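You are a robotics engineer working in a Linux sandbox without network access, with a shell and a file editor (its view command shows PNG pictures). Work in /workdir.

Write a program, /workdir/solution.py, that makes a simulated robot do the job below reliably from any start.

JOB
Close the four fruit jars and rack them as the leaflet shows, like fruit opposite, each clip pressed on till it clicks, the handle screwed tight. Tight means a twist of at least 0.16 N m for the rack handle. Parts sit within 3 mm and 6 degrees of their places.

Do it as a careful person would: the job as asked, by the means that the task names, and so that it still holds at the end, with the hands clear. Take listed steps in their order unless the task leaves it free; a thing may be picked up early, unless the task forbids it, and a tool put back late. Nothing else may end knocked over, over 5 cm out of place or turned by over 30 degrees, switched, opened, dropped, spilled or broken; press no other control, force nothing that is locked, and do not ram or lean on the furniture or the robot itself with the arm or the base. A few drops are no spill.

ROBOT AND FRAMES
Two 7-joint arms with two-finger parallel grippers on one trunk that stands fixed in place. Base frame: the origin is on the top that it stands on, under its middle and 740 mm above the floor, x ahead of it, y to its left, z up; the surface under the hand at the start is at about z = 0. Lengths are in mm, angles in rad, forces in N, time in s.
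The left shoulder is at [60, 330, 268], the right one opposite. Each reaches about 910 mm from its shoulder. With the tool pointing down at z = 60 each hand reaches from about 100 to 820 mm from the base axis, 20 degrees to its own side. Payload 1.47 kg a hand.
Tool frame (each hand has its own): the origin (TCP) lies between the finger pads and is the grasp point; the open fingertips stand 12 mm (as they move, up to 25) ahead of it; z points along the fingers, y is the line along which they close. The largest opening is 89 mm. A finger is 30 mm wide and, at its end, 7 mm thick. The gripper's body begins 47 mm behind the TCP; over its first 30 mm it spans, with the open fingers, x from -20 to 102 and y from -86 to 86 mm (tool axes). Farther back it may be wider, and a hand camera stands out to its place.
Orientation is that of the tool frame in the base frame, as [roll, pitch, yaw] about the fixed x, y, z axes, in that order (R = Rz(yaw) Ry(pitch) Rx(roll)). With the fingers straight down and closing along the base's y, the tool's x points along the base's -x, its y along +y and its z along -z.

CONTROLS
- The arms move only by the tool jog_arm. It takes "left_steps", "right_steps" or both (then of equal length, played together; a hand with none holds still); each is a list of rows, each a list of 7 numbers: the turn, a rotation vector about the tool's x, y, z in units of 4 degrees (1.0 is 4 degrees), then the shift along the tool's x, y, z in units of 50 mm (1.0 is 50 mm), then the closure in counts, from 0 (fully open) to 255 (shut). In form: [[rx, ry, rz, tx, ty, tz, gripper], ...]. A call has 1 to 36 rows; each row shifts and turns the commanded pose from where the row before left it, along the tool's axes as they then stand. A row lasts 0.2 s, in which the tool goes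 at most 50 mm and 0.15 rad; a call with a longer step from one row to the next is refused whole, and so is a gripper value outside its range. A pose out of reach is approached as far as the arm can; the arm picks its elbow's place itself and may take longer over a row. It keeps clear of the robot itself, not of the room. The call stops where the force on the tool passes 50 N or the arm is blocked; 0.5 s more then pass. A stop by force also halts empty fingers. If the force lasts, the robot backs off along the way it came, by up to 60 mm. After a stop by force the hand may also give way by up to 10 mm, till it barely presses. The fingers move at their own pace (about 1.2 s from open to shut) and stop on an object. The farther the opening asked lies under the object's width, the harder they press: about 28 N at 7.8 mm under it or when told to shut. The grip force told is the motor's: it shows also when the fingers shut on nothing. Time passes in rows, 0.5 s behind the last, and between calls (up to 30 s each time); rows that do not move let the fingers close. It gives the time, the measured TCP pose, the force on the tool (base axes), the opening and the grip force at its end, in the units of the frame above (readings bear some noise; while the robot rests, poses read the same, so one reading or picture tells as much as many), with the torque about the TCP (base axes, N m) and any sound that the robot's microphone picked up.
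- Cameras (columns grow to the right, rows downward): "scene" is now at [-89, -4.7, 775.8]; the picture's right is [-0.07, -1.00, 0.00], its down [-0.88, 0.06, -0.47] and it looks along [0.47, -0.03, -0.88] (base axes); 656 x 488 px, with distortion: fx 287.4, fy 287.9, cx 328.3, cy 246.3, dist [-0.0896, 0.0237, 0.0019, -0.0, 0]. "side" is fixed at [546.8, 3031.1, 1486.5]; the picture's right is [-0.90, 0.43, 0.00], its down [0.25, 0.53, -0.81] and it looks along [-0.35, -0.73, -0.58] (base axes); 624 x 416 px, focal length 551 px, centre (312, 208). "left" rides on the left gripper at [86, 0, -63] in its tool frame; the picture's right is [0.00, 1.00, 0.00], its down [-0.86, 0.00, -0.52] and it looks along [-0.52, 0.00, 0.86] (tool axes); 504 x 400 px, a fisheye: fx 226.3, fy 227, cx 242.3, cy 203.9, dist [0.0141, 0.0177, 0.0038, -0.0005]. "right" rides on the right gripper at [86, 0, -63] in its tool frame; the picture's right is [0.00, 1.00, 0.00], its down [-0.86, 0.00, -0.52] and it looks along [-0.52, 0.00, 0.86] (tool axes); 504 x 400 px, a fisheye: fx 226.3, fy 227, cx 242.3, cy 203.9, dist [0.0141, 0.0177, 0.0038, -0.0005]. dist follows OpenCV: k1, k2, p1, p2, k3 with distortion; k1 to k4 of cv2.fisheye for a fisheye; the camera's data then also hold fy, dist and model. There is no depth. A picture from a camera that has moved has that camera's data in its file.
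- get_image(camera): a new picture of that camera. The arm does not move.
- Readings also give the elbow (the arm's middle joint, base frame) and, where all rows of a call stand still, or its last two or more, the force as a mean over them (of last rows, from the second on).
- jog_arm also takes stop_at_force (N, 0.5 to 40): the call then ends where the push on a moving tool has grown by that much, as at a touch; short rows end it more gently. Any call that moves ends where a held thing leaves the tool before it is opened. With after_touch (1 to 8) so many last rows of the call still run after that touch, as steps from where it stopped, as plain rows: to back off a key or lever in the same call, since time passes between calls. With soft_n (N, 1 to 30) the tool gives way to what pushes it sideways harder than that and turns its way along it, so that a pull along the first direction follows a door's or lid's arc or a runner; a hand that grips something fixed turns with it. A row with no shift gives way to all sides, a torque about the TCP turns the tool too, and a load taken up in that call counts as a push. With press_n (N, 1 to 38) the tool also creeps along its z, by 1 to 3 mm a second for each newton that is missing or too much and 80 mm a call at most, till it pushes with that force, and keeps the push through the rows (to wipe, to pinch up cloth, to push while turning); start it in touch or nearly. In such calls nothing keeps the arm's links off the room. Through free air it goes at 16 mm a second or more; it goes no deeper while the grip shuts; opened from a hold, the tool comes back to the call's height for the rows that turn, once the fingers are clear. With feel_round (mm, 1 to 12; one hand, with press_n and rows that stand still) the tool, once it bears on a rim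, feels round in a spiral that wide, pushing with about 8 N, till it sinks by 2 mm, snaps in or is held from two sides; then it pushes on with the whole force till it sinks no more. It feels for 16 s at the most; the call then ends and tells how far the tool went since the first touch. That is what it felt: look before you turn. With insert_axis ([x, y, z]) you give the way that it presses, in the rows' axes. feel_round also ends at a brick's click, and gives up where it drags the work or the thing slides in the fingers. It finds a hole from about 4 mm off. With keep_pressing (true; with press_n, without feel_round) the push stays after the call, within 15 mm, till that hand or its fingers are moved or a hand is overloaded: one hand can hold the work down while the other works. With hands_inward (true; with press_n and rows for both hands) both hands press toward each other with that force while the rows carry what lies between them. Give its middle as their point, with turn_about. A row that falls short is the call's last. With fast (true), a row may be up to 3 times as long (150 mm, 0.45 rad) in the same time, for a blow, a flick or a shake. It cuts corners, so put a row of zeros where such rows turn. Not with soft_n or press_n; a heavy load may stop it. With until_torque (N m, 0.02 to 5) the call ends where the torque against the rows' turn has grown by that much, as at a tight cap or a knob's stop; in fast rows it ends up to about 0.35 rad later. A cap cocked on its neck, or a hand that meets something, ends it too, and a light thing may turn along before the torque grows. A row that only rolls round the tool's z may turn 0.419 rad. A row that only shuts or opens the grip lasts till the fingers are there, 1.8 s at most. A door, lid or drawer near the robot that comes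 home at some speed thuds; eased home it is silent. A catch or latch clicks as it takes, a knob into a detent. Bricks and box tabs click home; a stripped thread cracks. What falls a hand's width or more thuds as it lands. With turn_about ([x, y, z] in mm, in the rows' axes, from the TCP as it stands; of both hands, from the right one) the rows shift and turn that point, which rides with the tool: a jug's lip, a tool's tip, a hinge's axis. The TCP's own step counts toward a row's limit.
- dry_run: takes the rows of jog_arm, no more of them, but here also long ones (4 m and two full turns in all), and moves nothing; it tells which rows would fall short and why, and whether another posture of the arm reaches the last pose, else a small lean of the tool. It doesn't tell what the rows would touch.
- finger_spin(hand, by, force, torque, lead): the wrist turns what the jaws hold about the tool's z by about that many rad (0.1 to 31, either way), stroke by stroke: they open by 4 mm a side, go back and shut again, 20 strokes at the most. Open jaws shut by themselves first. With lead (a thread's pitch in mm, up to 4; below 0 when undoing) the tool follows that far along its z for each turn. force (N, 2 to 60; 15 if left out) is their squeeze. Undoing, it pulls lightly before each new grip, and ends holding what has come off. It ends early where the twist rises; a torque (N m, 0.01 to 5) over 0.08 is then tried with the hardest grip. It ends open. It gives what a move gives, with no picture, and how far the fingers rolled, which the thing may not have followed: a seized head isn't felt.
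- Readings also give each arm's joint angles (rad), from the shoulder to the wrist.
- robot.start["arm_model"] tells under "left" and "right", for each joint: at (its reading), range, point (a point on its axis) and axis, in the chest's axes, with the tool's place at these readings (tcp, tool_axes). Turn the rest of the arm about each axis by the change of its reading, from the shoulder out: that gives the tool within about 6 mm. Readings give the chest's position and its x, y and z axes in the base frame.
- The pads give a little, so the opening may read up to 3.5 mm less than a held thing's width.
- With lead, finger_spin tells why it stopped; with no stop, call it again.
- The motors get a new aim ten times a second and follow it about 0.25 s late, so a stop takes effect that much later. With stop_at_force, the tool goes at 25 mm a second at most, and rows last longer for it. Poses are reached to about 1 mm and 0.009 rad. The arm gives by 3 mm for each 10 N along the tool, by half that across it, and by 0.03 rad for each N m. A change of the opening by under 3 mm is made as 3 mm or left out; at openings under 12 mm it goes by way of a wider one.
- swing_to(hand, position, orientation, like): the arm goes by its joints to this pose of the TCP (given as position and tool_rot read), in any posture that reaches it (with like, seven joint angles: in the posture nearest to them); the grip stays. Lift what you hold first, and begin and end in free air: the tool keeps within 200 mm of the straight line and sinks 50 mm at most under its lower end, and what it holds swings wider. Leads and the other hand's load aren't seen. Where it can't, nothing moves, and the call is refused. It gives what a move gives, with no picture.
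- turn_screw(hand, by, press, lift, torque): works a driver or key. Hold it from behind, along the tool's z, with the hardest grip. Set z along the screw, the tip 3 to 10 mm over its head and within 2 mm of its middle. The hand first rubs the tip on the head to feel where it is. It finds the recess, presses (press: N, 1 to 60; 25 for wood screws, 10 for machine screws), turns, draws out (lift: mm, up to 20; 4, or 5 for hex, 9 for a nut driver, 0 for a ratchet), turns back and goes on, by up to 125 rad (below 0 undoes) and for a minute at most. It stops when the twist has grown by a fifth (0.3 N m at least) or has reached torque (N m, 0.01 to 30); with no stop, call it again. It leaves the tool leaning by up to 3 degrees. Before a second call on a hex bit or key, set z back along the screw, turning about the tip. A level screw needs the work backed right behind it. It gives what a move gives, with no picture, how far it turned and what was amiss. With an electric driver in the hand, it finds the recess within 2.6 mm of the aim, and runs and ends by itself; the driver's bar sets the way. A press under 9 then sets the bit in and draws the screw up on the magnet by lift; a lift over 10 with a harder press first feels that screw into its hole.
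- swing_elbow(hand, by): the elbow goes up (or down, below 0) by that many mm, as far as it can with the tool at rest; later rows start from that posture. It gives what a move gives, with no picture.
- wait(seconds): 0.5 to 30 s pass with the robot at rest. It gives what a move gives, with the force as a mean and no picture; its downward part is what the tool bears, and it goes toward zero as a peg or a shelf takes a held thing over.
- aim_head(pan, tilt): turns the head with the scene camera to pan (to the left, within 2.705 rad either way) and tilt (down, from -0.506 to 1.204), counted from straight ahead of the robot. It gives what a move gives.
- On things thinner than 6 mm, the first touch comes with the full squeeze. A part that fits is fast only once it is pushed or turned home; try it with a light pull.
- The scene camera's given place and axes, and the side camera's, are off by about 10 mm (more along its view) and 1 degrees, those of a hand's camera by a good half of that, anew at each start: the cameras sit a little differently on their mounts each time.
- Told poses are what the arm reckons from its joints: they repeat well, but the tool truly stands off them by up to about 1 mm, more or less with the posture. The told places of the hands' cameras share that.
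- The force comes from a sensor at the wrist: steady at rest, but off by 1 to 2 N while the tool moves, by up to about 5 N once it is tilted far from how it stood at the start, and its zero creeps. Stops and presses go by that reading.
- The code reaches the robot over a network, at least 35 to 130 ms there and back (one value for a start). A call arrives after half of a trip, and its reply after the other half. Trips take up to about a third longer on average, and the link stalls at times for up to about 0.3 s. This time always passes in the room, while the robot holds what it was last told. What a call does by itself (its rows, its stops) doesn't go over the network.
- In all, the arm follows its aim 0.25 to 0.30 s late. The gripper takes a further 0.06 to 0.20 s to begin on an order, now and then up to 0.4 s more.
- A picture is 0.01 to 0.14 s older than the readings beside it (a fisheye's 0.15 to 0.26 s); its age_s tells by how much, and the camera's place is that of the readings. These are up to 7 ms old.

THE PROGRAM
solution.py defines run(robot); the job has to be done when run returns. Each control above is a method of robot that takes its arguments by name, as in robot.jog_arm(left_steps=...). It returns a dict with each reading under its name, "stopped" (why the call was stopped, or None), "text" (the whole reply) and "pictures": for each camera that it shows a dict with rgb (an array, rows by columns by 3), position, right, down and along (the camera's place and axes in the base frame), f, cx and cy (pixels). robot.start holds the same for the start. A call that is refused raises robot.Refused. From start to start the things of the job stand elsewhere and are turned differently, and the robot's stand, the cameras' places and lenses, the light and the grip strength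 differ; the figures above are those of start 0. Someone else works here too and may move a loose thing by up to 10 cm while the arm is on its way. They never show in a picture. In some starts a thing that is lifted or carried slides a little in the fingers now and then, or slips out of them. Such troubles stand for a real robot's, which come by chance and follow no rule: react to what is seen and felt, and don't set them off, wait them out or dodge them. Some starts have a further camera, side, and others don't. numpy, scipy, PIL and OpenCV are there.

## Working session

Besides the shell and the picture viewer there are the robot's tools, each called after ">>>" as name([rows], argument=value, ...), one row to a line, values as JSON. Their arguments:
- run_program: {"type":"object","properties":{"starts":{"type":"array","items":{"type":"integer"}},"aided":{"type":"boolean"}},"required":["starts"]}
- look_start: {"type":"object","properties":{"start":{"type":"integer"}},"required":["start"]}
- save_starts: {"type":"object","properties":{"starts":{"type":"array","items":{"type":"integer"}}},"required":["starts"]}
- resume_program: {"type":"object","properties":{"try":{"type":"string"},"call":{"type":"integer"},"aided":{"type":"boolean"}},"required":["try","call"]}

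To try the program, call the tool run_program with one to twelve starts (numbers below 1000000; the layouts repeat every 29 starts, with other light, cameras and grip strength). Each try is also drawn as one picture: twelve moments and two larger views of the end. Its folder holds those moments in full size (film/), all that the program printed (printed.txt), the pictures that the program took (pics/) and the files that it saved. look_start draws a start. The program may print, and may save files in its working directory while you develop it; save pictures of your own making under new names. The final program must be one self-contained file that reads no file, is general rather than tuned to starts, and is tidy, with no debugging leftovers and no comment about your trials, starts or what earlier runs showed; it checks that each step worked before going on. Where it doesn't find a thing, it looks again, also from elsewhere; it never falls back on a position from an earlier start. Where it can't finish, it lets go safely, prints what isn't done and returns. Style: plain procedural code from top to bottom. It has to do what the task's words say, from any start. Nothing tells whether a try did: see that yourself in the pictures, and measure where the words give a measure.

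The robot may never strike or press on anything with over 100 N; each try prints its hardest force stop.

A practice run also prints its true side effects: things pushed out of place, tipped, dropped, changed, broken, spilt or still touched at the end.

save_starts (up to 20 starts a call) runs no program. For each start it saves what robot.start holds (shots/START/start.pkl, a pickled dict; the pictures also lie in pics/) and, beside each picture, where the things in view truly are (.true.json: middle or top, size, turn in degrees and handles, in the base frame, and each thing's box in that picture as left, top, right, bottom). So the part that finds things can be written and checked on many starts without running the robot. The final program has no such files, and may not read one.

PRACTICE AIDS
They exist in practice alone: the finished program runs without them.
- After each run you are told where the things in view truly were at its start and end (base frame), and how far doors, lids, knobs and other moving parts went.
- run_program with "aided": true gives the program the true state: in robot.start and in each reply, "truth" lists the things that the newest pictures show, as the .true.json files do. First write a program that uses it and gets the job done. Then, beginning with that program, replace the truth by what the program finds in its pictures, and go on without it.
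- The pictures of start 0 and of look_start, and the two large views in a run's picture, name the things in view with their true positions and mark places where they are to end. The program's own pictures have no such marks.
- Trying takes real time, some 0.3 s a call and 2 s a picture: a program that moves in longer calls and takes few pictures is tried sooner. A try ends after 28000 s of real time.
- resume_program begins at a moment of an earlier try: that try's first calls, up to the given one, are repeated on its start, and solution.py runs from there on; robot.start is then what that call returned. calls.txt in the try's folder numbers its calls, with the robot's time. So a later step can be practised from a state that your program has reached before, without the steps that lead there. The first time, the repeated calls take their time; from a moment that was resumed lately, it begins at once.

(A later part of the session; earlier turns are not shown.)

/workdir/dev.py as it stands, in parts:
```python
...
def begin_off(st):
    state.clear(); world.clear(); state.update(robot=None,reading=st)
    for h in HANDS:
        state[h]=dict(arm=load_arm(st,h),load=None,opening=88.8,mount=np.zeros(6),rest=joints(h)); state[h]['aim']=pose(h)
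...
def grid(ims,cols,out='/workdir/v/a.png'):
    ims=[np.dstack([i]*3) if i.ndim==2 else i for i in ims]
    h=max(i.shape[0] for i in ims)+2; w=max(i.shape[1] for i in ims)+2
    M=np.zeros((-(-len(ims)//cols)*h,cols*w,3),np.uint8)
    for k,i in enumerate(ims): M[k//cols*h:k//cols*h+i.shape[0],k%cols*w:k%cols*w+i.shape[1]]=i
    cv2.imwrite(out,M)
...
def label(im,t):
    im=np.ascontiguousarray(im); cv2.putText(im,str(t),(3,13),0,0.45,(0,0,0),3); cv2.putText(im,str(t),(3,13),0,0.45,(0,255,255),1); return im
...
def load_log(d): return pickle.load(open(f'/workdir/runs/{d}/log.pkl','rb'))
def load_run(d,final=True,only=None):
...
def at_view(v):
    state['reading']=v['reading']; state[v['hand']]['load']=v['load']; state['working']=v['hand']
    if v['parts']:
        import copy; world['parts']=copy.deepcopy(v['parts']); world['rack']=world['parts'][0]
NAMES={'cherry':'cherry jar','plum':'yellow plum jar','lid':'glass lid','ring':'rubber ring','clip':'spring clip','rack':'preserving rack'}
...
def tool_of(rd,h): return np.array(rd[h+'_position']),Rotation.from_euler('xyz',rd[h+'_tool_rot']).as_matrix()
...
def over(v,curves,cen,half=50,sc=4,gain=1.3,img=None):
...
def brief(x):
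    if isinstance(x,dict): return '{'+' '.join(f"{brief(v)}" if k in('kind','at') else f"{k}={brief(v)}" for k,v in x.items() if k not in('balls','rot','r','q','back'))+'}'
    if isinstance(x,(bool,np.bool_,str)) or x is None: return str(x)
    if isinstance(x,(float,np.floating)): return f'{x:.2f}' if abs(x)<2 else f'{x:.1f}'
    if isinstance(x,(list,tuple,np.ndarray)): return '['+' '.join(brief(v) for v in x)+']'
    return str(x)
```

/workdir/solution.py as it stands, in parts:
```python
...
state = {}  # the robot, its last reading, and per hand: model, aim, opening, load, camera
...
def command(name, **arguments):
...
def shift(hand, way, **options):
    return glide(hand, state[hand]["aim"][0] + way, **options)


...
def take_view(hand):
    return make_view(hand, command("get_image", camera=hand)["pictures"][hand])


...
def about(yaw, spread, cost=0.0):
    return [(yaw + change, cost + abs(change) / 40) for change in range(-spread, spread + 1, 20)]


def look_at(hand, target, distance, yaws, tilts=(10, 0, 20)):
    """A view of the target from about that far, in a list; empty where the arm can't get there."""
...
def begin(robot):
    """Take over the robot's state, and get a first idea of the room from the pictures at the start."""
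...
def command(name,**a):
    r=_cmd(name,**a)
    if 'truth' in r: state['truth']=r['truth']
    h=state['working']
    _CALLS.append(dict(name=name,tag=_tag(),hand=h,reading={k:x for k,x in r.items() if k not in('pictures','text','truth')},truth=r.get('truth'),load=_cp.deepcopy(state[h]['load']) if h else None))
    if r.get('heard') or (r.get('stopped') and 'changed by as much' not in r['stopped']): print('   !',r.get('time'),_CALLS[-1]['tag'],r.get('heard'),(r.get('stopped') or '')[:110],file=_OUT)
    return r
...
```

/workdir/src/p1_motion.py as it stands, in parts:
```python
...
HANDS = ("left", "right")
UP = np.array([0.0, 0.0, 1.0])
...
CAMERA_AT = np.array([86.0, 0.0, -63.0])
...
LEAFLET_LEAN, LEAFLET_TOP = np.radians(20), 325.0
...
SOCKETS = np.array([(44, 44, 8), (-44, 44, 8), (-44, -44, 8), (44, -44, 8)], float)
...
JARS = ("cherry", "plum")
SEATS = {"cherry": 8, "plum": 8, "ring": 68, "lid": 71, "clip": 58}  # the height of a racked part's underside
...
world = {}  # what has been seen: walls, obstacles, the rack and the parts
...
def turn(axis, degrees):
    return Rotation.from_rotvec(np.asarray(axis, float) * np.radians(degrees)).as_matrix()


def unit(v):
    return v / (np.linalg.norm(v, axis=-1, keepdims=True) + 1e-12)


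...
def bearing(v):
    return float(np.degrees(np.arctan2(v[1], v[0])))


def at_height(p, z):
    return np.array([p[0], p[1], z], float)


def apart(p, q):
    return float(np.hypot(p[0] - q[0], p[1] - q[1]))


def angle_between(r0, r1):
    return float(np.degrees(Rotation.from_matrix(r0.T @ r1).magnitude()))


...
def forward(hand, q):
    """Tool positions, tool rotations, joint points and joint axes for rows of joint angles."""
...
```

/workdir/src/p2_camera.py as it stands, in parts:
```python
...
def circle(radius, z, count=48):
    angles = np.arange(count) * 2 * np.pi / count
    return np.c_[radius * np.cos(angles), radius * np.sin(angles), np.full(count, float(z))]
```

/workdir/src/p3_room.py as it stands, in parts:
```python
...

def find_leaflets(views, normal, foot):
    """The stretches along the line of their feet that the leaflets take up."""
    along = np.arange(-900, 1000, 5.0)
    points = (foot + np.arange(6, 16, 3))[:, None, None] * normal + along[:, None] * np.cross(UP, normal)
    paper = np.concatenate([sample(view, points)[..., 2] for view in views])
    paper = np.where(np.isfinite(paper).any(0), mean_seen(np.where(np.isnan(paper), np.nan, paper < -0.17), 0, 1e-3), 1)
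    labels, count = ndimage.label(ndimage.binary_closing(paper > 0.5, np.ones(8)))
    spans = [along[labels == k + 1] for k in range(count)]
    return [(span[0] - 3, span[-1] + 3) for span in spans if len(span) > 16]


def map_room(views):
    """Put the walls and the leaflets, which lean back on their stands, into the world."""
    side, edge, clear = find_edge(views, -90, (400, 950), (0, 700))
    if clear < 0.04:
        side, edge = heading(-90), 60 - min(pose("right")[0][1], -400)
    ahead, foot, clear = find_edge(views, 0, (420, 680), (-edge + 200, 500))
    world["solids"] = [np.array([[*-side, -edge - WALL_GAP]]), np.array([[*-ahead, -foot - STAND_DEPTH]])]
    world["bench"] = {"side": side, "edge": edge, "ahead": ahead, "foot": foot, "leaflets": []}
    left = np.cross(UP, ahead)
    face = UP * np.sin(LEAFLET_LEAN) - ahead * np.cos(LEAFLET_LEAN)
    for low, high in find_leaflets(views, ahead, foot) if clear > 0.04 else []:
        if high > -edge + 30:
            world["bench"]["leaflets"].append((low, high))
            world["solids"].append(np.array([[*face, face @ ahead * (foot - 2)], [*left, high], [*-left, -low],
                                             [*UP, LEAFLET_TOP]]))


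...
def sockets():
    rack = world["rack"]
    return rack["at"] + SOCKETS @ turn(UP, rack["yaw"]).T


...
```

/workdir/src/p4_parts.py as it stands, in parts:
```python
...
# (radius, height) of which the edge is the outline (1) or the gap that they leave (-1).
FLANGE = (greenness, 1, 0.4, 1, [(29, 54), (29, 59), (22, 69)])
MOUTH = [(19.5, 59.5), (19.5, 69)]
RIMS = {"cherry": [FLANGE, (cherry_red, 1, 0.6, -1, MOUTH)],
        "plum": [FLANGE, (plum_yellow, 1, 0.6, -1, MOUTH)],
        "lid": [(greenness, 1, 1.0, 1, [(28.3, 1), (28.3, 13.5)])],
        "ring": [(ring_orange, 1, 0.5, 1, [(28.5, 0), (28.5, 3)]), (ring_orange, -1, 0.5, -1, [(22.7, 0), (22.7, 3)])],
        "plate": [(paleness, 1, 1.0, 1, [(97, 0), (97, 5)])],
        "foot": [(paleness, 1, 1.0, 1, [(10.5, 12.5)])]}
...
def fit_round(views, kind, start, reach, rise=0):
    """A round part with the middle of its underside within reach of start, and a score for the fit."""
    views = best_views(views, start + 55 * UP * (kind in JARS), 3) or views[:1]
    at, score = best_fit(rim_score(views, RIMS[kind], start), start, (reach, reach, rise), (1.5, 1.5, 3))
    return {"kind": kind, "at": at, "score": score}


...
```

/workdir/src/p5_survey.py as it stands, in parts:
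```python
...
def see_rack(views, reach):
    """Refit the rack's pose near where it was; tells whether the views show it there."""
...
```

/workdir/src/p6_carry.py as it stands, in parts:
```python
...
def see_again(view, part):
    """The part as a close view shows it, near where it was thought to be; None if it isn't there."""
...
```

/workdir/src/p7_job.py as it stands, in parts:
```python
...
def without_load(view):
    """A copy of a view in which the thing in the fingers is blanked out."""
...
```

View /workdir/v/a.png

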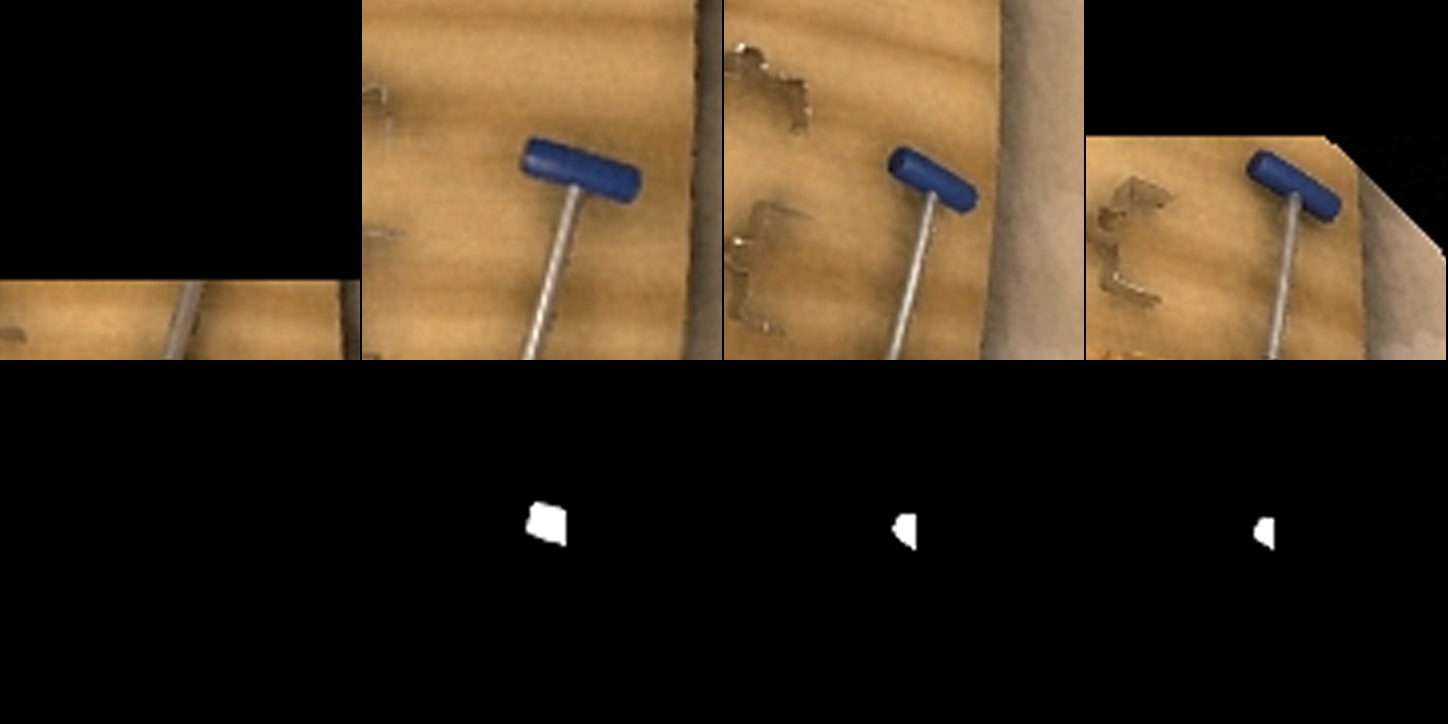

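```bash
cd /workdir && python3 - <<'E'
import re
p='src/p3_room.py'; s=open(p).read()
s=s.replace('''def find_leaflets(views, normal, foot):
    """The stretches along the line of their feet that the leaflets take up."""
    along = np.arange(-900, 1000, 5.0)''','''def find_leaflets(views, normal, foot, start):
    """The stretches along the line of their feet, from start on, that the leaflets take up."""
    along = np.arange(start, 1000, 5.0)''')
s=s.replace("for span in spans if len(span) > 16]","for span in spans if len(span) > 36]")
s=s.replace('''    for low, high in find_leaflets(views, ahead, foot) if clear > 0.04 else []:
        if high > -edge + 30:
            world["bench"]["leaflets"].append((low, high))
            world["solids"].append(np.array([[*face, face @ ahead * (foot - 2)], [*left, high], [*-left, -low],
                                             [*UP, LEAFLET_TOP]]))
''','''    for low, high in find_leaflets(views, ahead, foot, -edge) if clear > 0.04 else []:
        world["bench"]["leaflets"].append((low, high))
        world["solids"].append(np.array([[*face, face @ ahead * (foot - 2)], [*left, high], [*-left, -low],
                                         [*UP, LEAFLET_TOP]]))
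''')
open(p,'w').write(s)
p='src/p4_parts.py'; s=open(p).read()
s=s.replace("[(29, 54), (29, 59), (22, 69)]","[(29, 55), (29, 60), (22, 70)]").replace("[(19.5, 59.5), (19.5, 69)]","[(19.5, 60.5), (19.5, 70)]")
s=s.replace("[(28.5, 0), (28.5, 3)]","[(28.8, 0), (28.8, 3)]").replace("[(22.7, 0), (22.7, 3)]","[(23.5, 0), (23.5, 3)]")
open(p,'w').write(s)
E
cat > t15.py <<'E'
exec(open('dev.py').read())
for d in sys.argv[1:]:
    V=load_run(d,only=lambda n,e:e['tag'].endswith(('bring_to_rack/take_view','add_round/take_view','add_clip/take_view')))
    print('#',d)
    for v in V:
        at_view(v); rack=world['rack']; T=v['truth']
        R=[t for t in T if t['name']=='preserving rack']
        if not R: continue
        tr=np.array(R[0]['centre'][:2]); st=rack['at'][:2].copy(); y0=rack['yaw']
        w=without_load(v) if v['load'] else v
        p,r=v['pose']; here=p+r@v['load']['at'] if v['load'] else p
        k=np.argmin([apart(here,s) for s in sockets()]); stack=rack['stacks'][k]
        kind=stack[:3][-1] if stack else None
        if not v['load']: kind=(JARS[k%2],'ring','lid','lid')[len(stack)]
        line=f"{v['n']} {v['hand'][0]} {(v['load'] or {}).get('kind','-'):6} k{k} stored {brief(st-tr)}"
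        sock=sockets()[k]
        if v['load']:
            ok=see_rack([w],10); line+=f" seen {brief(rack['at'][:2]-tr)} dyaw {rack['yaw']-y0:.1f}"
        if kind:
            f=fit_round([w],kind,at_height(sock,SEATS[kind]),5)
            S=[t for t in T if t['name']==NAMES[kind] and apart(t['centre'],sock)<15]
            if S: line+=f" | {kind} sock {brief(sock[:2]-S[0]['centre'][:2])} fit {brief(f['at'][:2]-S[0]['centre'][:2])} s{f['score']:.2f} view {bearing(v['place']-sock):.0f}"
        print(line)
E
python3 t15.py 029_start0 029_start5 | sed -e 's/\(\.[0-9]\)[0-9]\b/\1/g' | cut -c1-140
```

```text
# 029_start0
21 l cherry k0 stored [-0.7 0.1] seen [-1.8 0.1] dyaw -0.3
22 l -      k0 stored [-1.9 0.1] | cherry sock [-0.4 -0.4] fit [-1.3 0.5] s0.6 view 76
24 l plum   k1 stored [-1.9 0.1] seen [-0.3 -0.2] dyaw 1.0
25 l -      k1 stored [-0.7 -0.1] | plum sock [-2.1 0.3] fit [-1.1 -0.2] s0.3 view -15
27 l cherry k2 stored [-0.7 -0.1] seen [-1.2 0.9] dyaw -1.6
30 l cherry k2 stored [-1.1 1.0] seen [0.1 -0.4] dyaw 0.3
31 l -      k2 stored [0.3 0.0] | cherry sock [-1.4 -0.0] fit [-1.1 0.4] s0.3 view -90
42 r plum   k3 stored [-1.2 -1.1] seen [-2.1 -1.0] dyaw -1.7
43 r -      k3 stored [-2.3 -1.1] | plum sock [-3.3 -0.9] fit [0.6 -1.7] s0.3 view -44
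45 r ring   k0 stored [-2.3 -1.1] seen [-0.1 -1.7] dyaw 1.7 | cherry sock [-0.5 -2.1] fit [-0.3 -1.9] s0.4 view -15
46 r -      k0 stored [-0.8 -2.0] | ring sock [-0.4 -1.4] fit [-0.9 -1.4] s0.6 view -15
48 r ring   k1 stored [-0.8 -2.0] seen [-1.3 -1.8] dyaw -0.3 | plum sock [-2.4 -1.6] fit [0.0 -1.3] s0.3 view -45
49 r -      k1 stored [-1.4 -1.9] | ring sock [-2.7 -0.2] fit [-2.3 -0.3] s0.7 view -46
51 r ring   k2 stored [-1.4 -1.9] seen [-0.7 -0.6] dyaw 0.3 | cherry sock [-3.2 -2.1] fit [-1.0 -0.5] s0.7 view 15
52 r -      k2 stored [-0.7 -0.8] | ring sock [-2.4 -1.2] fit [-1.6 -1.7] s0.7 view 15
54 r ring   k3 stored [-0.7 -0.8] seen [-0.8 -0.9] dyaw -0.2 | plum sock [-0.4 0.5] fit [0.0 -0.9] s0.6 view -0
55 r -      k3 stored [-0.7 -0.9] | ring sock [-1.8 0.1] fit [-1.9 -0.9] s0.7 view -1
57 r lid    k0 stored [-0.7 -0.9] seen [-0.7 -2.7] dyaw 0.4 | ring sock [0.1 -0.9] fit [-1.2 -2.3] s0.7 view 15
58 r -      k0 stored [-0.7 -2.6] | lid sock [-1.0 -0.3] fit [-5.2 0.0] s0.3 view 15
60 r lid    k1 stored [-0.7 -2.6] seen [-0.3 -1.3] dyaw 0.0 | ring sock [-1.9 -0.8] fit [-2.1 0.0] s0.7 view 15
61 r -      k1 stored [-0.2 -1.2] | lid sock [-1.3 -0.4] fit [-5.0 -2.0] s0.3 view 14
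63 r lid    k2 stored [-0.2 -1.2] seen [0.0 -0.6] dyaw -0.5 | ring sock [-2.0 -1.3] fit [-1.5 -0.7] s0.7 view 60
64 r -      k2 stored [0.0 -0.6] | lid sock [-0.2 -0.2] fit [-1.5 -1.2] s0.5 view 60
66 r lid    k3 stored [0.0 -0.6] seen [-1.2 -0.6] dyaw -0.8 | ring sock [-1.3 0.1] fit [-1.5 -0.9] s0.8 view 135
67 r -      k3 stored [-1.2 -0.6] | lid sock [-2.3 0.5] fit [2.0 -3.7] s0.4 view 136
82 r clip   k0 stored [-1.2 -0.6] seen [-1.7 -0.7] dyaw -0.2 | lid sock [-0.4 0.3] fit [-0.7 -0.4] s0.5 view 176
83 r -      k0 stored [-1.8 -0.7] | lid sock [-2.9 0.0] fit [-1.3 -0.4] s0.6 view 176
89 r clip   k1 stored [-1.8 -0.7] seen [-0.5 -1.1] dyaw 0.6 | lid sock [-2.7 2.2] fit [-1.2 -0.8] s0.4 view 176
90 r -      k1 stored [-0.6 -1.2] | lid sock [-2.5 -0.2] fit [-0.3 -0.8] s0.4 view 177
94 r clip   k2 stored [-0.6 -1.2] seen [-0.1 -0.9] dyaw -1.7 | lid sock [-0.6 -1.1] fit [4.4 -1.2] s0.3 view 177
95 r -      k2 stored [0.0 -1.2] | lid sock [-0.1 -0.9] fit [3.1 0.8] s0.3 view 175
# 029_start5
21 l cherry k0 stored [-1.2 0.9] seen [-2.6 1.4] dyaw -1.6
22 l -      k0 stored [-2.6 1.4] | cherry sock [-0.4 0.5] fit [-0.5 0.7] s0.6 view 75
25 r plum   k1 stored [-2.6 1.4] seen [0.5 1.2] dyaw 2.0
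26 r -      k1 stored [0.4 1.1] | plum sock [-1.1 -0.5] fit [-1.2 1.1] s0.4 view 0
28 r cherry k2 stored [0.4 1.1] seen [-0.4 0.5] dyaw 0.3
29 r -      k2 stored [-0.5 0.5] | cherry sock [-1.8 -1.0] fit [-1.4 0.4] s0.6 view 74
39 r plum   k3 stored [1.5 0.5] seen [-0.5 1.2] dyaw -0.1
40 r -      k3 stored [-1.1 1.2] | plum sock [-0.5 0.0] fit [-1.4 0.6] s0.6 view 61
42 r ring   k0 stored [-1.1 1.2] seen [-1.2 0.6] dyaw -0.3 | cherry sock [-0.9 1.8] fit [-1.0 0.2] s0.6 view 45
43 r -      k0 stored [-1.4 0.4] | ring sock [-0.8 0.7] fit [-2.2 0.5] s0.7 view 45
45 r ring   k1 stored [-1.4 0.4] seen [0.0 1.7] dyaw -0.2 | plum sock [-2.8 -0.9] fit [-0.6 -0.0] s0.7 view 45
46 r -      k1 stored [0.0 1.4] | ring sock [-0.3 0.9] fit [-2.1 0.0] s0.7 view 45
48 r ring   k2 stored [0.0 1.4] seen [-0.7 1.3] dyaw 0.2 | cherry sock [-1.4 0.0] fit [-0.8 0.7] s0.6 view 30
49 r -      k2 stored [-0.6 1.2] | ring sock [-1.9 -0.3] fit [-1.9 -0.3] s0.7 view 30
51 r ring   k3 stored [-0.6 1.2] seen [-1.3 1.5] dyaw 0.2 | plum sock [-0.0 0.0] fit [-0.6 0.9] s0.7 view 30
52 r -      k3 stored [-1.2 1.3] | ring sock [-1.6 0.1] fit [-3.1 0.7] s0.7 view 30
54 r lid    k0 stored [-1.2 1.3] seen [-1.6 -0.8] dyaw -0.3 | ring sock [-1.0 1.9] fit [-2.0 -1.3] s0.8 view 45
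55 r -      k0 stored [-1.5 -1.0] | lid sock [1.7 0.4] fit [-0.4 0.2] s0.6 view 46
57 r lid    k1 stored [-1.5 -1.0] seen [-0.8 1.1] dyaw 0.2 | ring sock [-2.1 -1.7] fit [-2.4 -0.3] s0.8 view 45
58 r -      k1 stored [-0.5 1.3] | lid sock [0.9 0.6] fit [-4.0 -4.0] s0.4 view 46
60 r lid    k2 stored [-0.5 1.3] seen [-0.8 1.7] dyaw 0.7 | ring sock [-1.8 -0.1] fit [-1.3 -0.0] s0.7 view 60
61 r -      k2 stored [-0.7 2.2] | lid sock [0.5 1.2] fit [-2.6 -3.2] s0.4 view 60
63 r lid    k3 stored [-0.7 2.2] seen [-1.7 0.8] dyaw 0.8 | ring sock [-0.8 1.4] fit [-2.2 0.0] s0.7 view 61
64 r -      k3 stored [-1.7 0.9] | lid sock [0.8 1.0] fit [-1.8 0.3] s0.4 view 61
80 r clip   k0 stored [-1.7 0.9] seen [-1.5 1.8] dyaw -2.5 | lid sock [-0.8 3.5] fit [-2.5 0.3] s0.7 view 11
81 r -      k0 stored [-1.5 1.8] | lid sock [-0.5 -1.1] fit [-3.6 -0.7] s0.3 view 8
87 r clip   k1 stored [-1.5 1.8] seen [-1.0 0.2] dyaw 0.0 | lid sock [0.4 1.8] fit [-2.5 0.0] s0.5 view 8
88 r -      k1 stored [-1.0 0.2] | lid sock [-1.0 0.2] fit [-3.3 0.1] s0.5 view 8
105 r clip   k2 stored [-1.0 0.2] seen [-0.2 0.5] dyaw -4.5 | lid sock [-1.0 0.2] fit [-2.7 0.9] s0.4 view 8
108 r clip   k2 stored [-0.1 0.5] seen [1.4 -0.4] dyaw 0.4 | lid sock [-4.1 2.7] fit [-2.2 -0.0] s0.5 view 4
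111 r clip   k2 stored [1.4 -0.4] seen [1.1 0.4] dyaw 0.0 | lid sock [-3.1 0.4] fit [-3.4 0.7] s0.4 view 5
114 r clip   k2 stored [1.0 0.5] seen [0.5 0.4] dyaw -0.9 | lid sock [-3.5 1.3] fit [-6.0 0.3] s0.4 view 5
```

```bash
cd /workdir && cat > t16.py <<'E'
exec(open('dev.py').read())
for d in sys.argv[1:]:
    L=load_log(d); C=L['calls']; out={}
    for n,c in enumerate(C):
        if c['tag'].endswith('lower/feel/shift/glide') and 'set_down' not in c['tag']:
            h=c['hand']; p,r=tool_of(c['reading'],h); ld=c['load']; k=ld['kind']; at=p+r@ld['at']
            seat={'ring':77,'clip':59.4}.get(k,SEATS[k])
            S=[t for t in c['truth'] if t['name']==NAMES[k] and apart(t['centre'],at)<20]
            out.setdefault(k,[]).append(f"{at[2]-seat:.1f}/{c['reading'][h+'_force'][2]-C[n-1]['reading'][h+'_force'][2]:.0f}N/"+(f"z{S[0]['centre'][2]:.0f}t{S[0]['tilt']}" if S else ''))
    print(d)
    for k,v in out.items(): print('  ',k,' '.join(v[:14]))
E
python3 t16.py 029_start0 029_start5 029_start14
```

```text
029_start0
   cherry 0.1/0N/z43t0 13.8/0N/z57t0 13.6/0N/z56t0 13.3/1N/z56t0 13.8/0N/z56t0 13.7/0N/z56t0 13.8/-0N/z56t0 13.8/0N/z57t0 13.7/0N/z56t1 13.8/-0N/z57t0 11.7/0N/z54t0 12.4/1N/z55t0 14.1/-0N/z57t0 13.7/0N/z57t0
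   plum -0.1/0N/z43t0 11.2/1N/z54t0 3.6/0N/z46t0
   ring -0.5/0N/z78t1 -0.2/-0N/z79t1 -0.2/1N/z79t0 -0.2/0N/z79t0
   lid -0.2/1N/z78t0 -0.0/1N/z78t0 0.1/1N/z78t0 3.2/-0N/z81t0
   clip -0.0/0N/ -0.1/1N/z80t0 0.2/1N/z80t0
029_start5
   cherry -0.0/1N/z43t0 11.2/1N/z54t0 0.1/0N/z43t0
   plum -0.1/0N/z43t0 12.1/1N/z54t0 11.1/1N/z53t0 12.6/0N/z55t0 12.7/1N/z55t0 11.9/1N/z54t0 0.2/0N/z43t0
   ring 1.1/1N/z79t0 0.6/0N/z78t0 0.7/0N/z78t0 0.9/1N/z78t0
   lid 3.9/1N/z82t1 -0.2/1N/z78t0 -0.3/1N/z78t0 -0.3/1N/z78t0
   clip 1.6/0N/z81t0 1.5/1N/ 26.2/0N/z105t0 11.5/-0N/z86t2 10.0/0N/z89t0 24.9/0N/z104t0
029_start14
   cherry -0.3/0N/z43t0 12.2/-0N/z55t0 12.0/1N/z55t0 10.0/0N/z53t0 10.2/-0N/z53t1 11.8/0N/z55t1 13.0/1N/z56t1 12.7/0N/z56t1 11.9/0N/z55t1 10.2/0N/z53t1 -0.2/0N/z43t1
   plum 10.7/0N/z53t0 12.1/0N/z55t1 -0.1/0N/z43t0 4.6/0N/z43t0 16.3/-5N/z54t0 17.2/-5N/z55t1 15.6/-3N/z54t1 15.3/-0N/z53t1 4.7/0N/z43t0 4.7/0N/z43t1 13.6/0N/z52t5 6.2/-0N/z44t4 6.2/0N/z44t4 16.6/-1N/z55t5
```

```bash
cd /workdir && cat > t16.py <<'E'
exec(open('dev.py').read())
for d in sys.argv[1:]:
    L=load_log(d); C=L['calls']; out={}
    for n,c in enumerate(C):
        if c['tag'].endswith('lower/feel/shift/glide') and 'set_down' not in c['tag']:
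            h=c['hand']; p,r=tool_of(c['reading'],h); ld=c['load']; k=ld['kind']; at=p+r@ld['at']
            if k not in JARS+('lid',): continue
            seat={'ring':77,'clip':59.4}.get(k,SEATS[k])
            S=[t for t in c['truth'] if t['name']==NAMES[k] and apart(t['centre'],at)<20]
            R=[t for t in c['truth'] if t['name']=='preserving rack'][0]
            so=np.array(R['centre'])+SOCKETS@turn(UP,R['yaw']).T; so=min(so,key=lambda s:apart(s,at))
            if S: out.setdefault(k,[]).append(f"h{at[2]-seat:.0f} off({S[0]['centre'][0]-so[0]:.1f},{S[0]['centre'][1]-so[1]:.1f}) belief({at[0]-S[0]['centre'][0]:.1f},{at[1]-S[0]['centre'][1]:.1f}) tx{bearing(r[:,0]):.0f} tilt{np.degrees(np.arccos(-r[2,2])):.0f}{h[0]}")
    print(d)
    for k,v in out.items(): print('  ',k,' | '.join(v[:9]))
E
python3 t16.py 029_start0 029_start5 029_start14
```

```text
029_start0
   cherry h0 off(-1.2,0.4) belief(-0.5,0.0) tx75 tilt0l | h14 off(0.2,-7.4) belief(-0.3,8.4) tx-90 tilt30l | h14 off(0.2,-6.4) belief(-0.4,7.3) tx-90 tilt30l | h13 off(0.2,-5.4) belief(0.2,8.3) tx-90 tilt30l | h14 off(-1.8,-5.4) belief(-0.3,7.8) tx-91 tilt30l | h14 off(-2.8,-6.4) belief(-0.5,7.5) tx-90 tilt30l | h14 off(-1.8,-8.4) belief(0.0,8.1) tx-90 tilt30l | h14 off(-0.8,-9.4) belief(0.7,7.7) tx-90 tilt30l | h14 off(1.2,-6.4) belief(0.1,7.8) tx-90 tilt30l
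   plum h-0 off(0.6,-1.2) belief(-2.1,0.8) tx-15 tilt0l | h11 off(-0.6,-1.8) belief(-1.9,0.1) tx-45 tilt15r | h4 off(0.4,-0.8) belief(-1.8,-0.1) tx-45 tilt15r
   lid h-0 off(-0.2,-1.6) belief(-0.4,0.4) tx15 tilt0r | h-0 off(0.6,-1.2) belief(-0.7,-0.2) tx15 tilt0r | h0 off(0.2,-0.4) belief(-0.2,-0.2) tx60 tilt0r | h3 off(0.4,-2.8) belief(-2.4,1.8) tx135 tilt0r
029_start5
   cherry h-0 off(-0.6,-0.3) belief(-0.5,-0.1) tx75 tilt0l | h11 off(-0.4,2.3) belief(-0.7,-2.1) tx75 tilt0r | h0 off(1.6,1.3) belief(-0.6,-1.6) tx75 tilt0r
   plum h-0 off(0.3,1.4) belief(0.1,0.1) tx0 tilt0r | h12 off(-0.3,3.6) belief(-0.9,-2.0) tx60 tilt15r | h11 off(1.7,2.6) belief(-0.8,-2.0) tx60 tilt15r | h13 off(0.7,4.6) belief(-1.3,-2.3) tx60 tilt15r | h13 off(0.7,4.6) belief(-1.3,-1.8) tx60 tilt15r | h12 off(-1.3,2.6) belief(-1.0,-1.5) tx60 tilt15r | h0 off(-0.3,1.6) belief(-0.8,-1.8) tx60 tilt15r
   lid h4 off(-2.6,-1.3) belief(2.1,1.3) tx45 tilt0r | h-0 off(-1.7,0.4) belief(1.0,0.9) tx45 tilt0r | h-0 off(-0.4,0.3) belief(0.8,1.6) tx60 tilt0r | h-0 off(-1.3,1.6) belief(1.0,1.0) tx60 tilt0r
029_start14
   cherry h-0 off(-0.4,-0.5) belief(-0.6,-0.8) tx75 tilt0l | h12 off(-1.6,-4.5) belief(0.0,5.4) tx-90 tilt15l | h12 off(0.4,-3.5) belief(-0.3,4.4) tx-90 tilt15l | h10 off(-0.6,-1.5) belief(-0.7,4.3) tx-90 tilt15l | h10 off(-1.6,-2.5) belief(0.5,5.1) tx-90 tilt15l | h12 off(-2.6,-3.5) belief(-0.3,4.6) tx-90 tilt15l | h13 off(-1.6,-5.5) belief(-0.6,5.3) tx-90 tilt15l | h13 off(-0.6,-4.5) belief(-0.2,4.7) tx-90 tilt15l | h12 off(1.4,-3.5) belief(-0.4,4.5) tx-90 tilt15l
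   plum h11 off(0.5,-1.4) belief(-1.3,1.1) tx0 tilt0l | h12 off(2.5,-1.4) belief(-1.1,1.5) tx-0 tilt0l | h-0 off(1.5,-0.4) belief(-2.0,1.5) tx-0 tilt0l | h5 off(0.5,1.4) belief(-1.5,-0.7) tx45 tilt0r | h16 off(2.5,2.4) belief(-1.7,-1.3) tx45 tilt0r | h17 off(1.5,3.4) belief(-1.3,-0.7) tx45 tilt0r | h16 off(-0.5,2.4) belief(-0.8,-0.4) tx45 tilt0r | h15 off(-0.5,1.4) belief(-1.5,-0.6) tx45 tilt0r | h5 off(-0.5,1.4) belief(-0.8,-0.9) tx45 tilt0r
```

```bash
cd /workdir && cat > t17.py <<'E'
exec(open('dev.py').read())
ims=[]
for d in sys.argv[1:]:
    V=load_run(d,only=lambda n,e:e['tag'].endswith('add_round/fetch/pick/take_view')); L=load_log(d)
    print('#',d)
    for v in V:
        at_view(v); p,r=v['pose']
        cand=[q for q in world['parts'] if q['kind'] in JARS+('lid','ring')]
        part=min(cand,key=lambda q:apart(q['at'],p+r[:,2]*(p[2]-40)/-r[2,2])); k=part['kind']
        S=[t for t in v['truth'] if t['name']==NAMES[k] and apart(t['centre'],part['at'])<15]
        if not S: continue
        f=see_again(v,part); t=np.array(S[0]['centre']); u=unit((v['place']-t)*(1,1,0)); w=np.cross(UP,u)
        b=np.array([1,0,0])
        e=f['at']-t+b; e0=part['at']-t+b
        print(f"{v['n']} {v['hand'][0]} {k:6} tilt {np.degrees(np.arccos(-r[2,2])):.0f} viewang {np.degrees(np.arctan2(apart(v['place'],t),v['place'][2]-t[2])):.0f} prior {e0@u:.1f},{e0@w:.1f} fit {e@u:.1f},{e@w:.1f} z{f['at'][2]:.0f} s{f['score']:.2f}")
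        if abs(e@u)>1.8 and len(ims)<8:
            t0=at_height(t-b,0 if k!='ring' else 16)
            ims.append(label(over(v,[np.concatenate([t0+circle(a,z,24) for a,z in rim[4]]) for rim in RIMS[k]],t0+UP*(50 if k in JARS else 5),half=55,sc=3.4),f"{d[4:]} {v['n']} {k}"))
grid(ims,4)
E
python3 t17.py 029_start0 029_start5 029_start14
```

```text
# 029_start0
20 l cherry tilt 0 viewang 26 prior 0.3,1.1 fit 1.7,-0.1 z0 s0.78
23 l plum   tilt 0 viewang 26 prior -1.4,1.0 fit 0.1,0.5 z0 s0.81
26 l cherry tilt 30 viewang 54 prior 1.0,0.2 fit 1.0,0.9 z0 s0.45
29 l cherry tilt 0 viewang 24 prior -7.7,1.0 fit -1.5,0.4 z0 s0.39
32 l plum   tilt 15 viewang 39 prior -1.1,-2.2 fit 0.3,0.5 z0 s0.65
41 r plum   tilt 15 viewang 39 prior -1.6,2.5 fit 0.0,-1.2 z0 s0.64
44 r ring   tilt 0 viewang 28 prior -0.1,-0.3 fit 0.0,-0.8 z16 s0.82
47 r ring   tilt 0 viewang 28 prior 0.5,-0.1 fit 0.4,-0.7 z16 s0.79
50 r ring   tilt 0 viewang 27 prior -0.4,-0.6 fit 0.2,-0.3 z17 s0.79
53 r ring   tilt 0 viewang 27 prior 0.0,-1.2 fit -0.5,-0.6 z16 s0.78
56 r lid    tilt 0 viewang 27 prior -0.0,-0.5 fit 0.3,-0.6 z0 s0.68
59 r lid    tilt 0 viewang 27 prior 0.2,0.3 fit -0.3,-0.8 z0 s0.66
62 r lid    tilt 0 viewang 27 prior -0.6,-0.8 fit -0.2,-1.1 z0 s0.67
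65 r lid    tilt 0 viewang 28 prior 0.3,0.3 fit 2.0,-0.0 z0 s0.69
# 029_start5
20 l cherry tilt 0 viewang 26 prior 0.5,2.7 fit 1.5,1.9 z0 s0.83
23 r plum   tilt 15 viewang 12 prior -1.5,1.0 fit -1.1,0.2 z0 s0.73
24 r plum   tilt 0 viewang 27 prior 0.6,-2.4 fit -0.8,-0.0 z0 s0.64
27 r cherry tilt 0 viewang 26 prior 1.3,1.1 fit 0.2,0.5 z0 s0.67
38 r plum   tilt 15 viewang 40 prior 2.4,-1.6 fit 0.3,0.6 z0 s0.66
41 r ring   tilt 0 viewang 28 prior 4.1,-0.1 fit -0.0,-0.8 z17 s0.62
44 r ring   tilt 0 viewang 27 prior 3.2,2.0 fit 0.1,0.1 z17 s0.67
47 r ring   tilt 0 viewang 28 prior 3.5,1.1 fit 0.1,1.1 z15 s0.71
50 r ring   tilt 0 viewang 28 prior 3.5,1.3 fit -0.3,-0.1 z16 s0.68
53 r lid    tilt 0 viewang 28 prior 2.5,-0.9 fit 2.8,0.7 z0 s0.57
56 r lid    tilt 1 viewang 28 prior 1.4,-0.1 fit 1.8,1.6 z0 s0.55
59 r lid    tilt 0 viewang 28 prior 1.7,-1.7 fit 0.2,0.3 z0 s0.59
62 r lid    tilt 0 viewang 28 prior 2.1,-3.0 fit 0.3,-0.4 z0 s0.57
# 029_start14
20 l cherry tilt 0 viewang 26 prior -0.5,1.5 fit 0.7,-0.5 z0 s0.68
23 l plum   tilt 0 viewang 25 prior -1.9,1.2 fit 0.0,-0.5 z0 s0.75
24 l plum   tilt 0 viewang 25 prior -0.9,1.4 fit -0.1,-1.0 z0 s0.73
27 l cherry tilt 15 viewang 40 prior -0.7,-2.9 fit 0.7,-1.1 z0 s0.64
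38 r plum   tilt 0 viewang 26 prior -1.6,0.3 fit 0.1,-1.8 z0 s0.78
```

View /workdir/v/a.png

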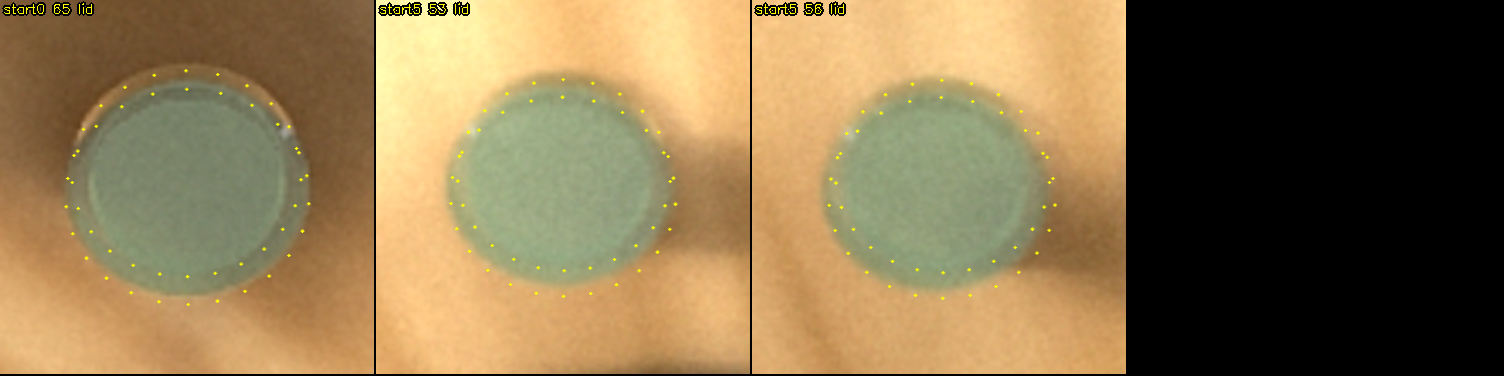

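```bash
cd /workdir && cat > t18.py <<'E'
exec(open('dev.py').read())
for d in sys.argv[1:]:
    L=load_log(d); C=L['calls']
    for n,e in enumerate(L['log']):
        if not e['tag'].endswith('add_round/fetch/pick/take_view'): continue
        h=e['hand']; c=e['call']-1; a,b=C[c-1],C[c]
        (p0,r0),(p1,r1)=tool_of(a['reading'],h),tool_of(b['reading'],h)
        pic=e['picture']; cam=(np.array(pic['position'])-p1)@r1; ax=r1.T@np.array([pic[k] for k in('right','down','along')]).T
        print(n,h[0],a['name'],f"dt {b['reading']['time']-a['reading']['time']:.2f} age {pic.get('age_s')} dp {np.round(p1-p0,1)} dr {angle_between(r0,r1):.2f} cam {np.round(cam,1)} pitch {np.degrees(np.arcsin(ax[0,2])):.2f} q {np.round(b['reading'][h+'_joint angles'],1)}")
E
python3 t18.py 029_start0 029_start5 | cut -c1-170
```

```text
Traceback (most recent call last):
  File "/workdir/t18.py", line 7, in <module>
    (p0,r0),(p1,r1)=tool_of(a['reading'],h),tool_of(b['reading'],h)
                                            ~~~~~~~^^^^^^^^^^^^^^^^
  File "<string>", line 45, in tool_of
KeyError: 'left_position'
```

```bash
cd /workdir && cat > t18.py <<'E'
exec(open('dev.py').read())
for d in sys.argv[1:]:
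    L=load_log(d); C=L['calls']
    for n,e in enumerate(L['log']):
        if not e['tag'].endswith('add_round/fetch/pick/take_view'): continue
        h=e['hand']; c=e['call']-1; a,b=C[c-1],C[c]
        p1,r1=tool_of(a['reading'],h)
        pic=e['picture']; cam=(np.array(pic['position'])-p1)@r1; ax=r1.T@np.array([pic[k] for k in('right','down','along')]).T
        if n<24: print(b['reading'],[k for k in pic])
        print(n,h[0],f"age {pic.get('age_s')} cam {np.round(cam,1)} pitch {np.degrees(np.arcsin(ax[0,2])):.2f} q {np.round(a['reading'][h+'_joint angles'],1)} dq {np.round(np.array(a['reading'][h+'_joint angles'])-C[c-2]['reading'].get(h+'_joint angles',0),1)}")
E
python3 t18.py 029_start0 029_start5 | cut -c1-170
```

```text
{'stopped': None, 'taken': ''} ['position', 'right', 'down', 'along', 'f', 'cx', 'cy', 'fy', 'dist', 'model', 'age_s', 'rgb']
20 l age 0.215 cam [ 87.   -1.4 -62.8] pitch -31.22 q [ 1.1 -0.2  0.   2.5  0.   0.8  2.4] dq [-0.  -0.6  0.   0.7  0.3 -0.3  0.1]
{'stopped': None, 'taken': ''} ['position', 'right', 'down', 'along', 'f', 'cx', 'cy', 'fy', 'dist', 'model', 'age_s', 'rgb']
23 l age 0.207 cam [ 85.4  -0.7 -62.9] pitch -31.18 q [ 1.3 -0.1  0.1  2.4  0.   0.8  1.6] dq [ 0.6 -0.4  0.1  0.6  0.  -0.1 -0.4]
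26 l age 0.213 cam [ 85.7   0.5 -62.9] pitch -31.15 q [ 0.3  0.2 -0.   2.1 -0.4  1.3 -0.6] dq [-0.5  0.  -0.   0.  -0.4  0.4 -1.2]
29 l age 0.227 cam [ 85.6   0.3 -62.8] pitch -31.23 q [ 1.1  0.   0.1  2.3 -0.   0.9  0.2] dq [ 0.  -0.6  0.   0.8 -0.  -0.7  0. ]
32 l age 0.213 cam [ 85.9   0.5 -63.2] pitch -31.18 q [ 1.2 -0.5  0.   2.8 -0.   1.2 -0.1] dq [ 0.2 -0.4 -0.1  0.4  0.   0.1  0.2]
41 r age 0.204 cam [ 85.3   0.2 -63. ] pitch -31.14 q [0.9 0.1 0.5 2.1 0.2 1.  1. ] dq [ 0.4  0.6  0.  -0.1 -0.1 -0.3  0.3]
44 r age 0.21 cam [ 86.4   0.3 -63.4] pitch -31.04 q [-0.2 -0.5  0.   2.8  0.   0.8  1.4] dq [-0.5 -0.6 -0.   0.7 -0.3 -0.2  0.4]
47 r age 0.181 cam [ 87.    0.4 -62.8] pitch -31.16 q [-0.1 -0.2  0.   2.5 -0.   0.8  2. ] dq [-0.8 -0.4 -0.   0.6  0.  -0.3  0.8]
50 r age 0.182 cam [ 85.8   0.6 -63.2] pitch -31.14 q [ 0.2 -0.5  0.   2.8  0.   0.8  0.8] dq [-0.4 -0.5 -0.1  0.7  0.  -0.1 -1.1]
53 r age 0.205 cam [ 85.1   0.3 -62.8] pitch -31.15 q [ 0.1 -0.3  0.   2.6  0.   0.8  0.3] dq [-0.6 -0.   0.   0.2  0.  -0.2 -0.3]
56 r age 0.181 cam [ 85.4   0.  -63.4] pitch -31.07 q [ 1.   0.4 -0.   1.9  0.   0.9  0.2] dq [ 0.7  0.4 -0.2 -0.3 -0.  -0.1  0. ]
59 r age 0.212 cam [ 85.3  -0.3 -63. ] pitch -31.12 q [ 1.2  0.2  0.   2.1 -0.   0.8  0.4] dq [ 0.5  0.1  0.   0.1 -0.  -0.2  0. ]
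62 r age 0.205 cam [ 85.5   0.3 -62.8] pitch -31.12 q [ 1.   0.7  0.   1.4 -0.   1.1  0.5] dq [ 0.1  0.4  0.1 -0.4 -0.   0.1  0. ]
65 r age 0.202 cam [ 87.1  -0.1 -62.8] pitch -31.21 q [ 1.   0.9  0.5  1.1 -0.4  1.2 -2.5] dq [ 0.2  0.6  0.2 -0.7 -0.2  0.2 -1. ]
{'stopped': None, 'taken': ''} ['position', 'right', 'down', 'along', 'f', 'cx', 'cy', 'fy', 'dist', 'model', 'age_s', 'rgb']
20 l age 0.186 cam [ 86.3  -1.  -63. ] pitch -31.09 q [ 1.2 -0.   0.1  2.3  0.   0.8  2.1] dq [-0.  -0.1  0.1  0.8  0.  -0.4 -0. ]
{'stopped': None, 'taken': ''} ['position', 'right', 'down', 'along', 'f', 'cx', 'cy', 'fy', 'dist', 'model', 'age_s', 'rgb']
23 r age 0.223 cam [ 86.4  -0.9 -63. ] pitch -31.07 q [-0.7 -0.7  0.   2.8  0.1  1.2 -2.9] dq [ 0.3 -0.1  0.1  0.5  0.1 -0.3 -0.2]
24 r age 0.217 cam [ 87.   -0.4 -62.9] pitch -31.01 q [ 0.8  0.4  0.   1.8 -0.   1.  -1.7] dq [ 0.8  0.5  0.  -0.5 -0.1 -0.1  0.6]
27 r age 0.241 cam [ 85.8  -0.5 -63. ] pitch -31.22 q [ 0.9 -0.1 -0.   2.4  0.   0.8  0.1] dq [ 0.6  0.3 -0.  -0.3  0.  -0.  -0.2]
38 r age 0.221 cam [ 85.6   0.5 -63.1] pitch -31.16 q [-0.6 -0.6 -0.   2.8 -0.   1.2 -0. ] dq [-0.7  0.1 -0.   0.2  0.1 -0.1 -0.5]
41 r age 0.213 cam [ 85.4  -0.3 -62.8] pitch -31.24 q [-0.8 -0.2  0.   2.6 -0.   0.8 -0.8] dq [-0.5 -0.1 -0.   0.2  0.1 -0.2 -0. ]
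44 r age 0.238 cam [ 85.7  -0.4 -63.2] pitch -31.19 q [-0.3  0.  -0.4  2.3  0.   0.8 -0.7] dq [-0.5  0.1 -0.4  0.1  0.  -0.2  0.1]
47 r age 0.212 cam [ 85.7  -0.4 -63.1] pitch -31.19 q [-0.4 -0.1 -0.   2.5 -0.   0.8 -0.7] dq [-0.7  0.3 -0.  -0.1 -0.  -0.2  0.1]
50 r age 0.217 cam [ 85.5  -0.2 -62.8] pitch -31.29 q [-0.6 -0.4 -0.   2.7 -0.   0.8 -0.8] dq [-0.6  0.  -0.   0.2 -0.  -0.2 -0. ]
53 r age 0.225 cam [ 85.9  -0.6 -63.2] pitch -31.01 q [ 0.5  0.1  0.   2.3 -0.   0.7 -0.7] dq [ 0.5  0.2  0.   0.1  0.  -0.2  0. ]
56 r age 0.219 cam [ 85.8  -0.4 -63.2] pitch -30.99 q [ 0.8 -0.3  0.   2.7  0.   0.7 -0.5] dq [ 0.5 -0.2  0.1  0.4  0.  -0.2  0. ]
59 r age 0.23 cam [ 86.6  -0.2 -63. ] pitch -31.00 q [ 1.   0.2  0.   2.2 -0.   0.8 -1.1] dq [ 0.7  0.6  0.  -0.4 -0.  -0.2 -0.6]
62 r age 0.228 cam [ 86.6  -0.3 -62.8] pitch -31.05 q [ 1.2  0.1  0.   2.4 -0.   0.7 -0.8] dq [ 0.6  0.2  0.  -0.1  0.  -0.1  0.1]
```

```bash
cd /workdir && cat > t18.py <<'E'
exec(open('dev.py').read())
for d in sys.argv[1:]:
  L=load_log(d); C=L['calls']; begin_off(L['start'])
  for hh in HANDS:
    rows=[]
    for n,e in enumerate(L['log']):
        h=e['hand']; c=e['call']-1
        if c<2 or h!=hh: continue
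        a=C[c-1]
        if h+'_position' not in a['reading']: continue
        p1,r1=tool_of(a['reading'],h); pic=e['picture']
        dev=np.array(pic['position'])-p1-r1@CAMERA_AT
        fp,fr,_,_=forward(h,np.array(a['reading'][h+'_joint angles']))
        rows.append(np.r_[dev,dev@r1,a['name']=='swing_to',fp[0]-p1,p1,bearing(r1[:,0])])
    R=np.array(rows); s=R[:,6]>0
    print(d,hh,len(R),'base',brief(R[:,:3].mean(0)),brief(R[:,:3].std(0)),'tool',brief(R[:,3:6].mean(0)),brief(R[:,3:6].std(0)),'jog std',brief(R[~s,:3].std(0)),'fk',brief(R[:,7:10].mean(0)),brief(R[:,7:10].std(0)))
    if hh=='right' and d==sys.argv[1]:
        for r in R[20:44]: print(brief(r[:3]),int(r[6]),np.int_(r[10:]))
E
python3 t18.py 029_start0 029_start5 | cut -c1-200
```

```text
029_start0 left 26 base [-0.73 0.30 0.04] [0.23 0.29 0.32] tool [-0.21 -0.11 -0.05] [0.49 0.66 0.35] jog std [0.16 0.17 0.24] fk [0.08 0.01 0.11] [0.31 0.37 0.40]
029_start0 right 68 base [-0.66 -0.55 -0.10] [0.24 0.23 0.25] tool [0.08 0.19 0.14] [0.64 0.59 0.33] jog std [0.23 0.15 0.23] fk [0.26 -0.02 0.21] [0.35 0.35 0.38]
[-0.70 -0.94 -0.87] 1 [390 -20 186 -59]
[-0.23 -0.63 -0.27] 0 [389 -20 186 -59]
[-0.49 -0.35 0.20] 1 [ 328 -266  125  -30]
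[-0.47 -0.31 0.03] 1 [366 -96 186   0]
[-0.37 -0.53 0.03] 0 [367 -95 186   0]
[-0.97 -0.06 -0.20] 1 [ 401 -308  124  -15]
[-0.54 -0.97 -0.27] 1 [ 461 -144  186   15]
[-0.56 -0.23 -0.46] 0 [ 461 -145  186   14]
[-0.40 -0.40 0.37] 1 [366 116 108  44]
[-0.47 -0.43 -0.37] 1 [459 -35 181  14]
[-0.59 -0.54 -0.20] 0 [459 -36 180  15]
[-0.65 -0.27 0.00] 1 [243 129 109  44]
[-0.44 0.09 -0.13] 1 [371 -33 180  14]
[-0.48 -0.71 -0.30] 0 [371 -32 179  14]
[-0.25 -0.50 -0.20] 1 [388 219 109  29]
[-0.62 0.01 -0.07] 1 [ 367 -118  179   59]
[-0.72 -0.49 0.03] 0 [ 368 -117  180   59]
[-0.72 -0.84 -0.17] 1 [ 279  316  109 -134]
[-0.81 -0.26 -0.17] 1 [ 455 -122  181  134]
[-0.90 -0.44 -0.07] 0 [ 453 -124  183  134]
[-0.98 -0.43 0.09] 1 [ 203 -445  148  179]
[-0.87 -0.66 -0.08] 1 [ 383 -429  149 -150]
[-0.85 -1.06 -0.18] 1 [ 539 -411  149  -89]
[-0.47 -0.78 -0.06] 1 [ 511 -280  149  -30]
029_start5 left 16 base [-0.31 0.57 0.11] [0.32 0.14 0.52] tool [-0.03 -0.29 -0.14] [0.51 0.50 0.47] jog std [0.00 0.00 0.00] fk [0.05 0.12 -0.10] [0.30 0.29 0.35]
029_start5 right 97 base [-0.64 0.02 -0.02] [0.23 0.26 0.23] tool [-0.08 -0.08 0.04] [0.49 0.50 0.27] jog std [0.10 0.18 0.16] fk [0.06 -0.04 -0.14] [0.32 0.32 0.39]
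```

```bash
cd /workdir && cat > x17.py <<'E'

def run(robot):
    begin(robot)
    def shiftof(a,b):
        g=[cv2.cvtColor(x['rgb'][30:200,120:380],cv2.COLOR_RGB2GRAY).astype(np.float32) for x in(a,b)]
        M=np.eye(2,3,dtype=np.float32)
        try: cv2.findTransformECC(g[0],g[1],M,cv2.MOTION_TRANSLATION,(3,100,1e-6),None,5)
        except Exception: return None
        return np.round(M[:,2],2)
    for k,(x,y,yaw) in enumerate([(300,-100,180),(420,-200,150),(250,-50,100),(400,0,60),(300,-250,120),(350,-100,200),(380,-60,180)]):
        v=look_at('right',(x,y,0),420,about(yaw,20))[0]
        b=take_view('right'); command('wait',seconds=1); c=take_view('right')
        print('swing',shiftof(v,b),shiftof(v,c),np.round(c['place']-v['place'],2),round(angle_between(c['axes'],v['axes']),3),np.round(c['pose'][0]-v['pose'][0],2),np.round(c['pose'][0]-state['right']['aim'][0],2))
        if k%2:
            shift('right',np.array([60,0,0.])); v=take_view('right'); command('wait',seconds=1); c=take_view('right')
            print('jog',shiftof(v,c),np.round(c['place']-v['place'],2))
E
cat src/p*.py x17.py > solution.py
```

```text
(no output)
```

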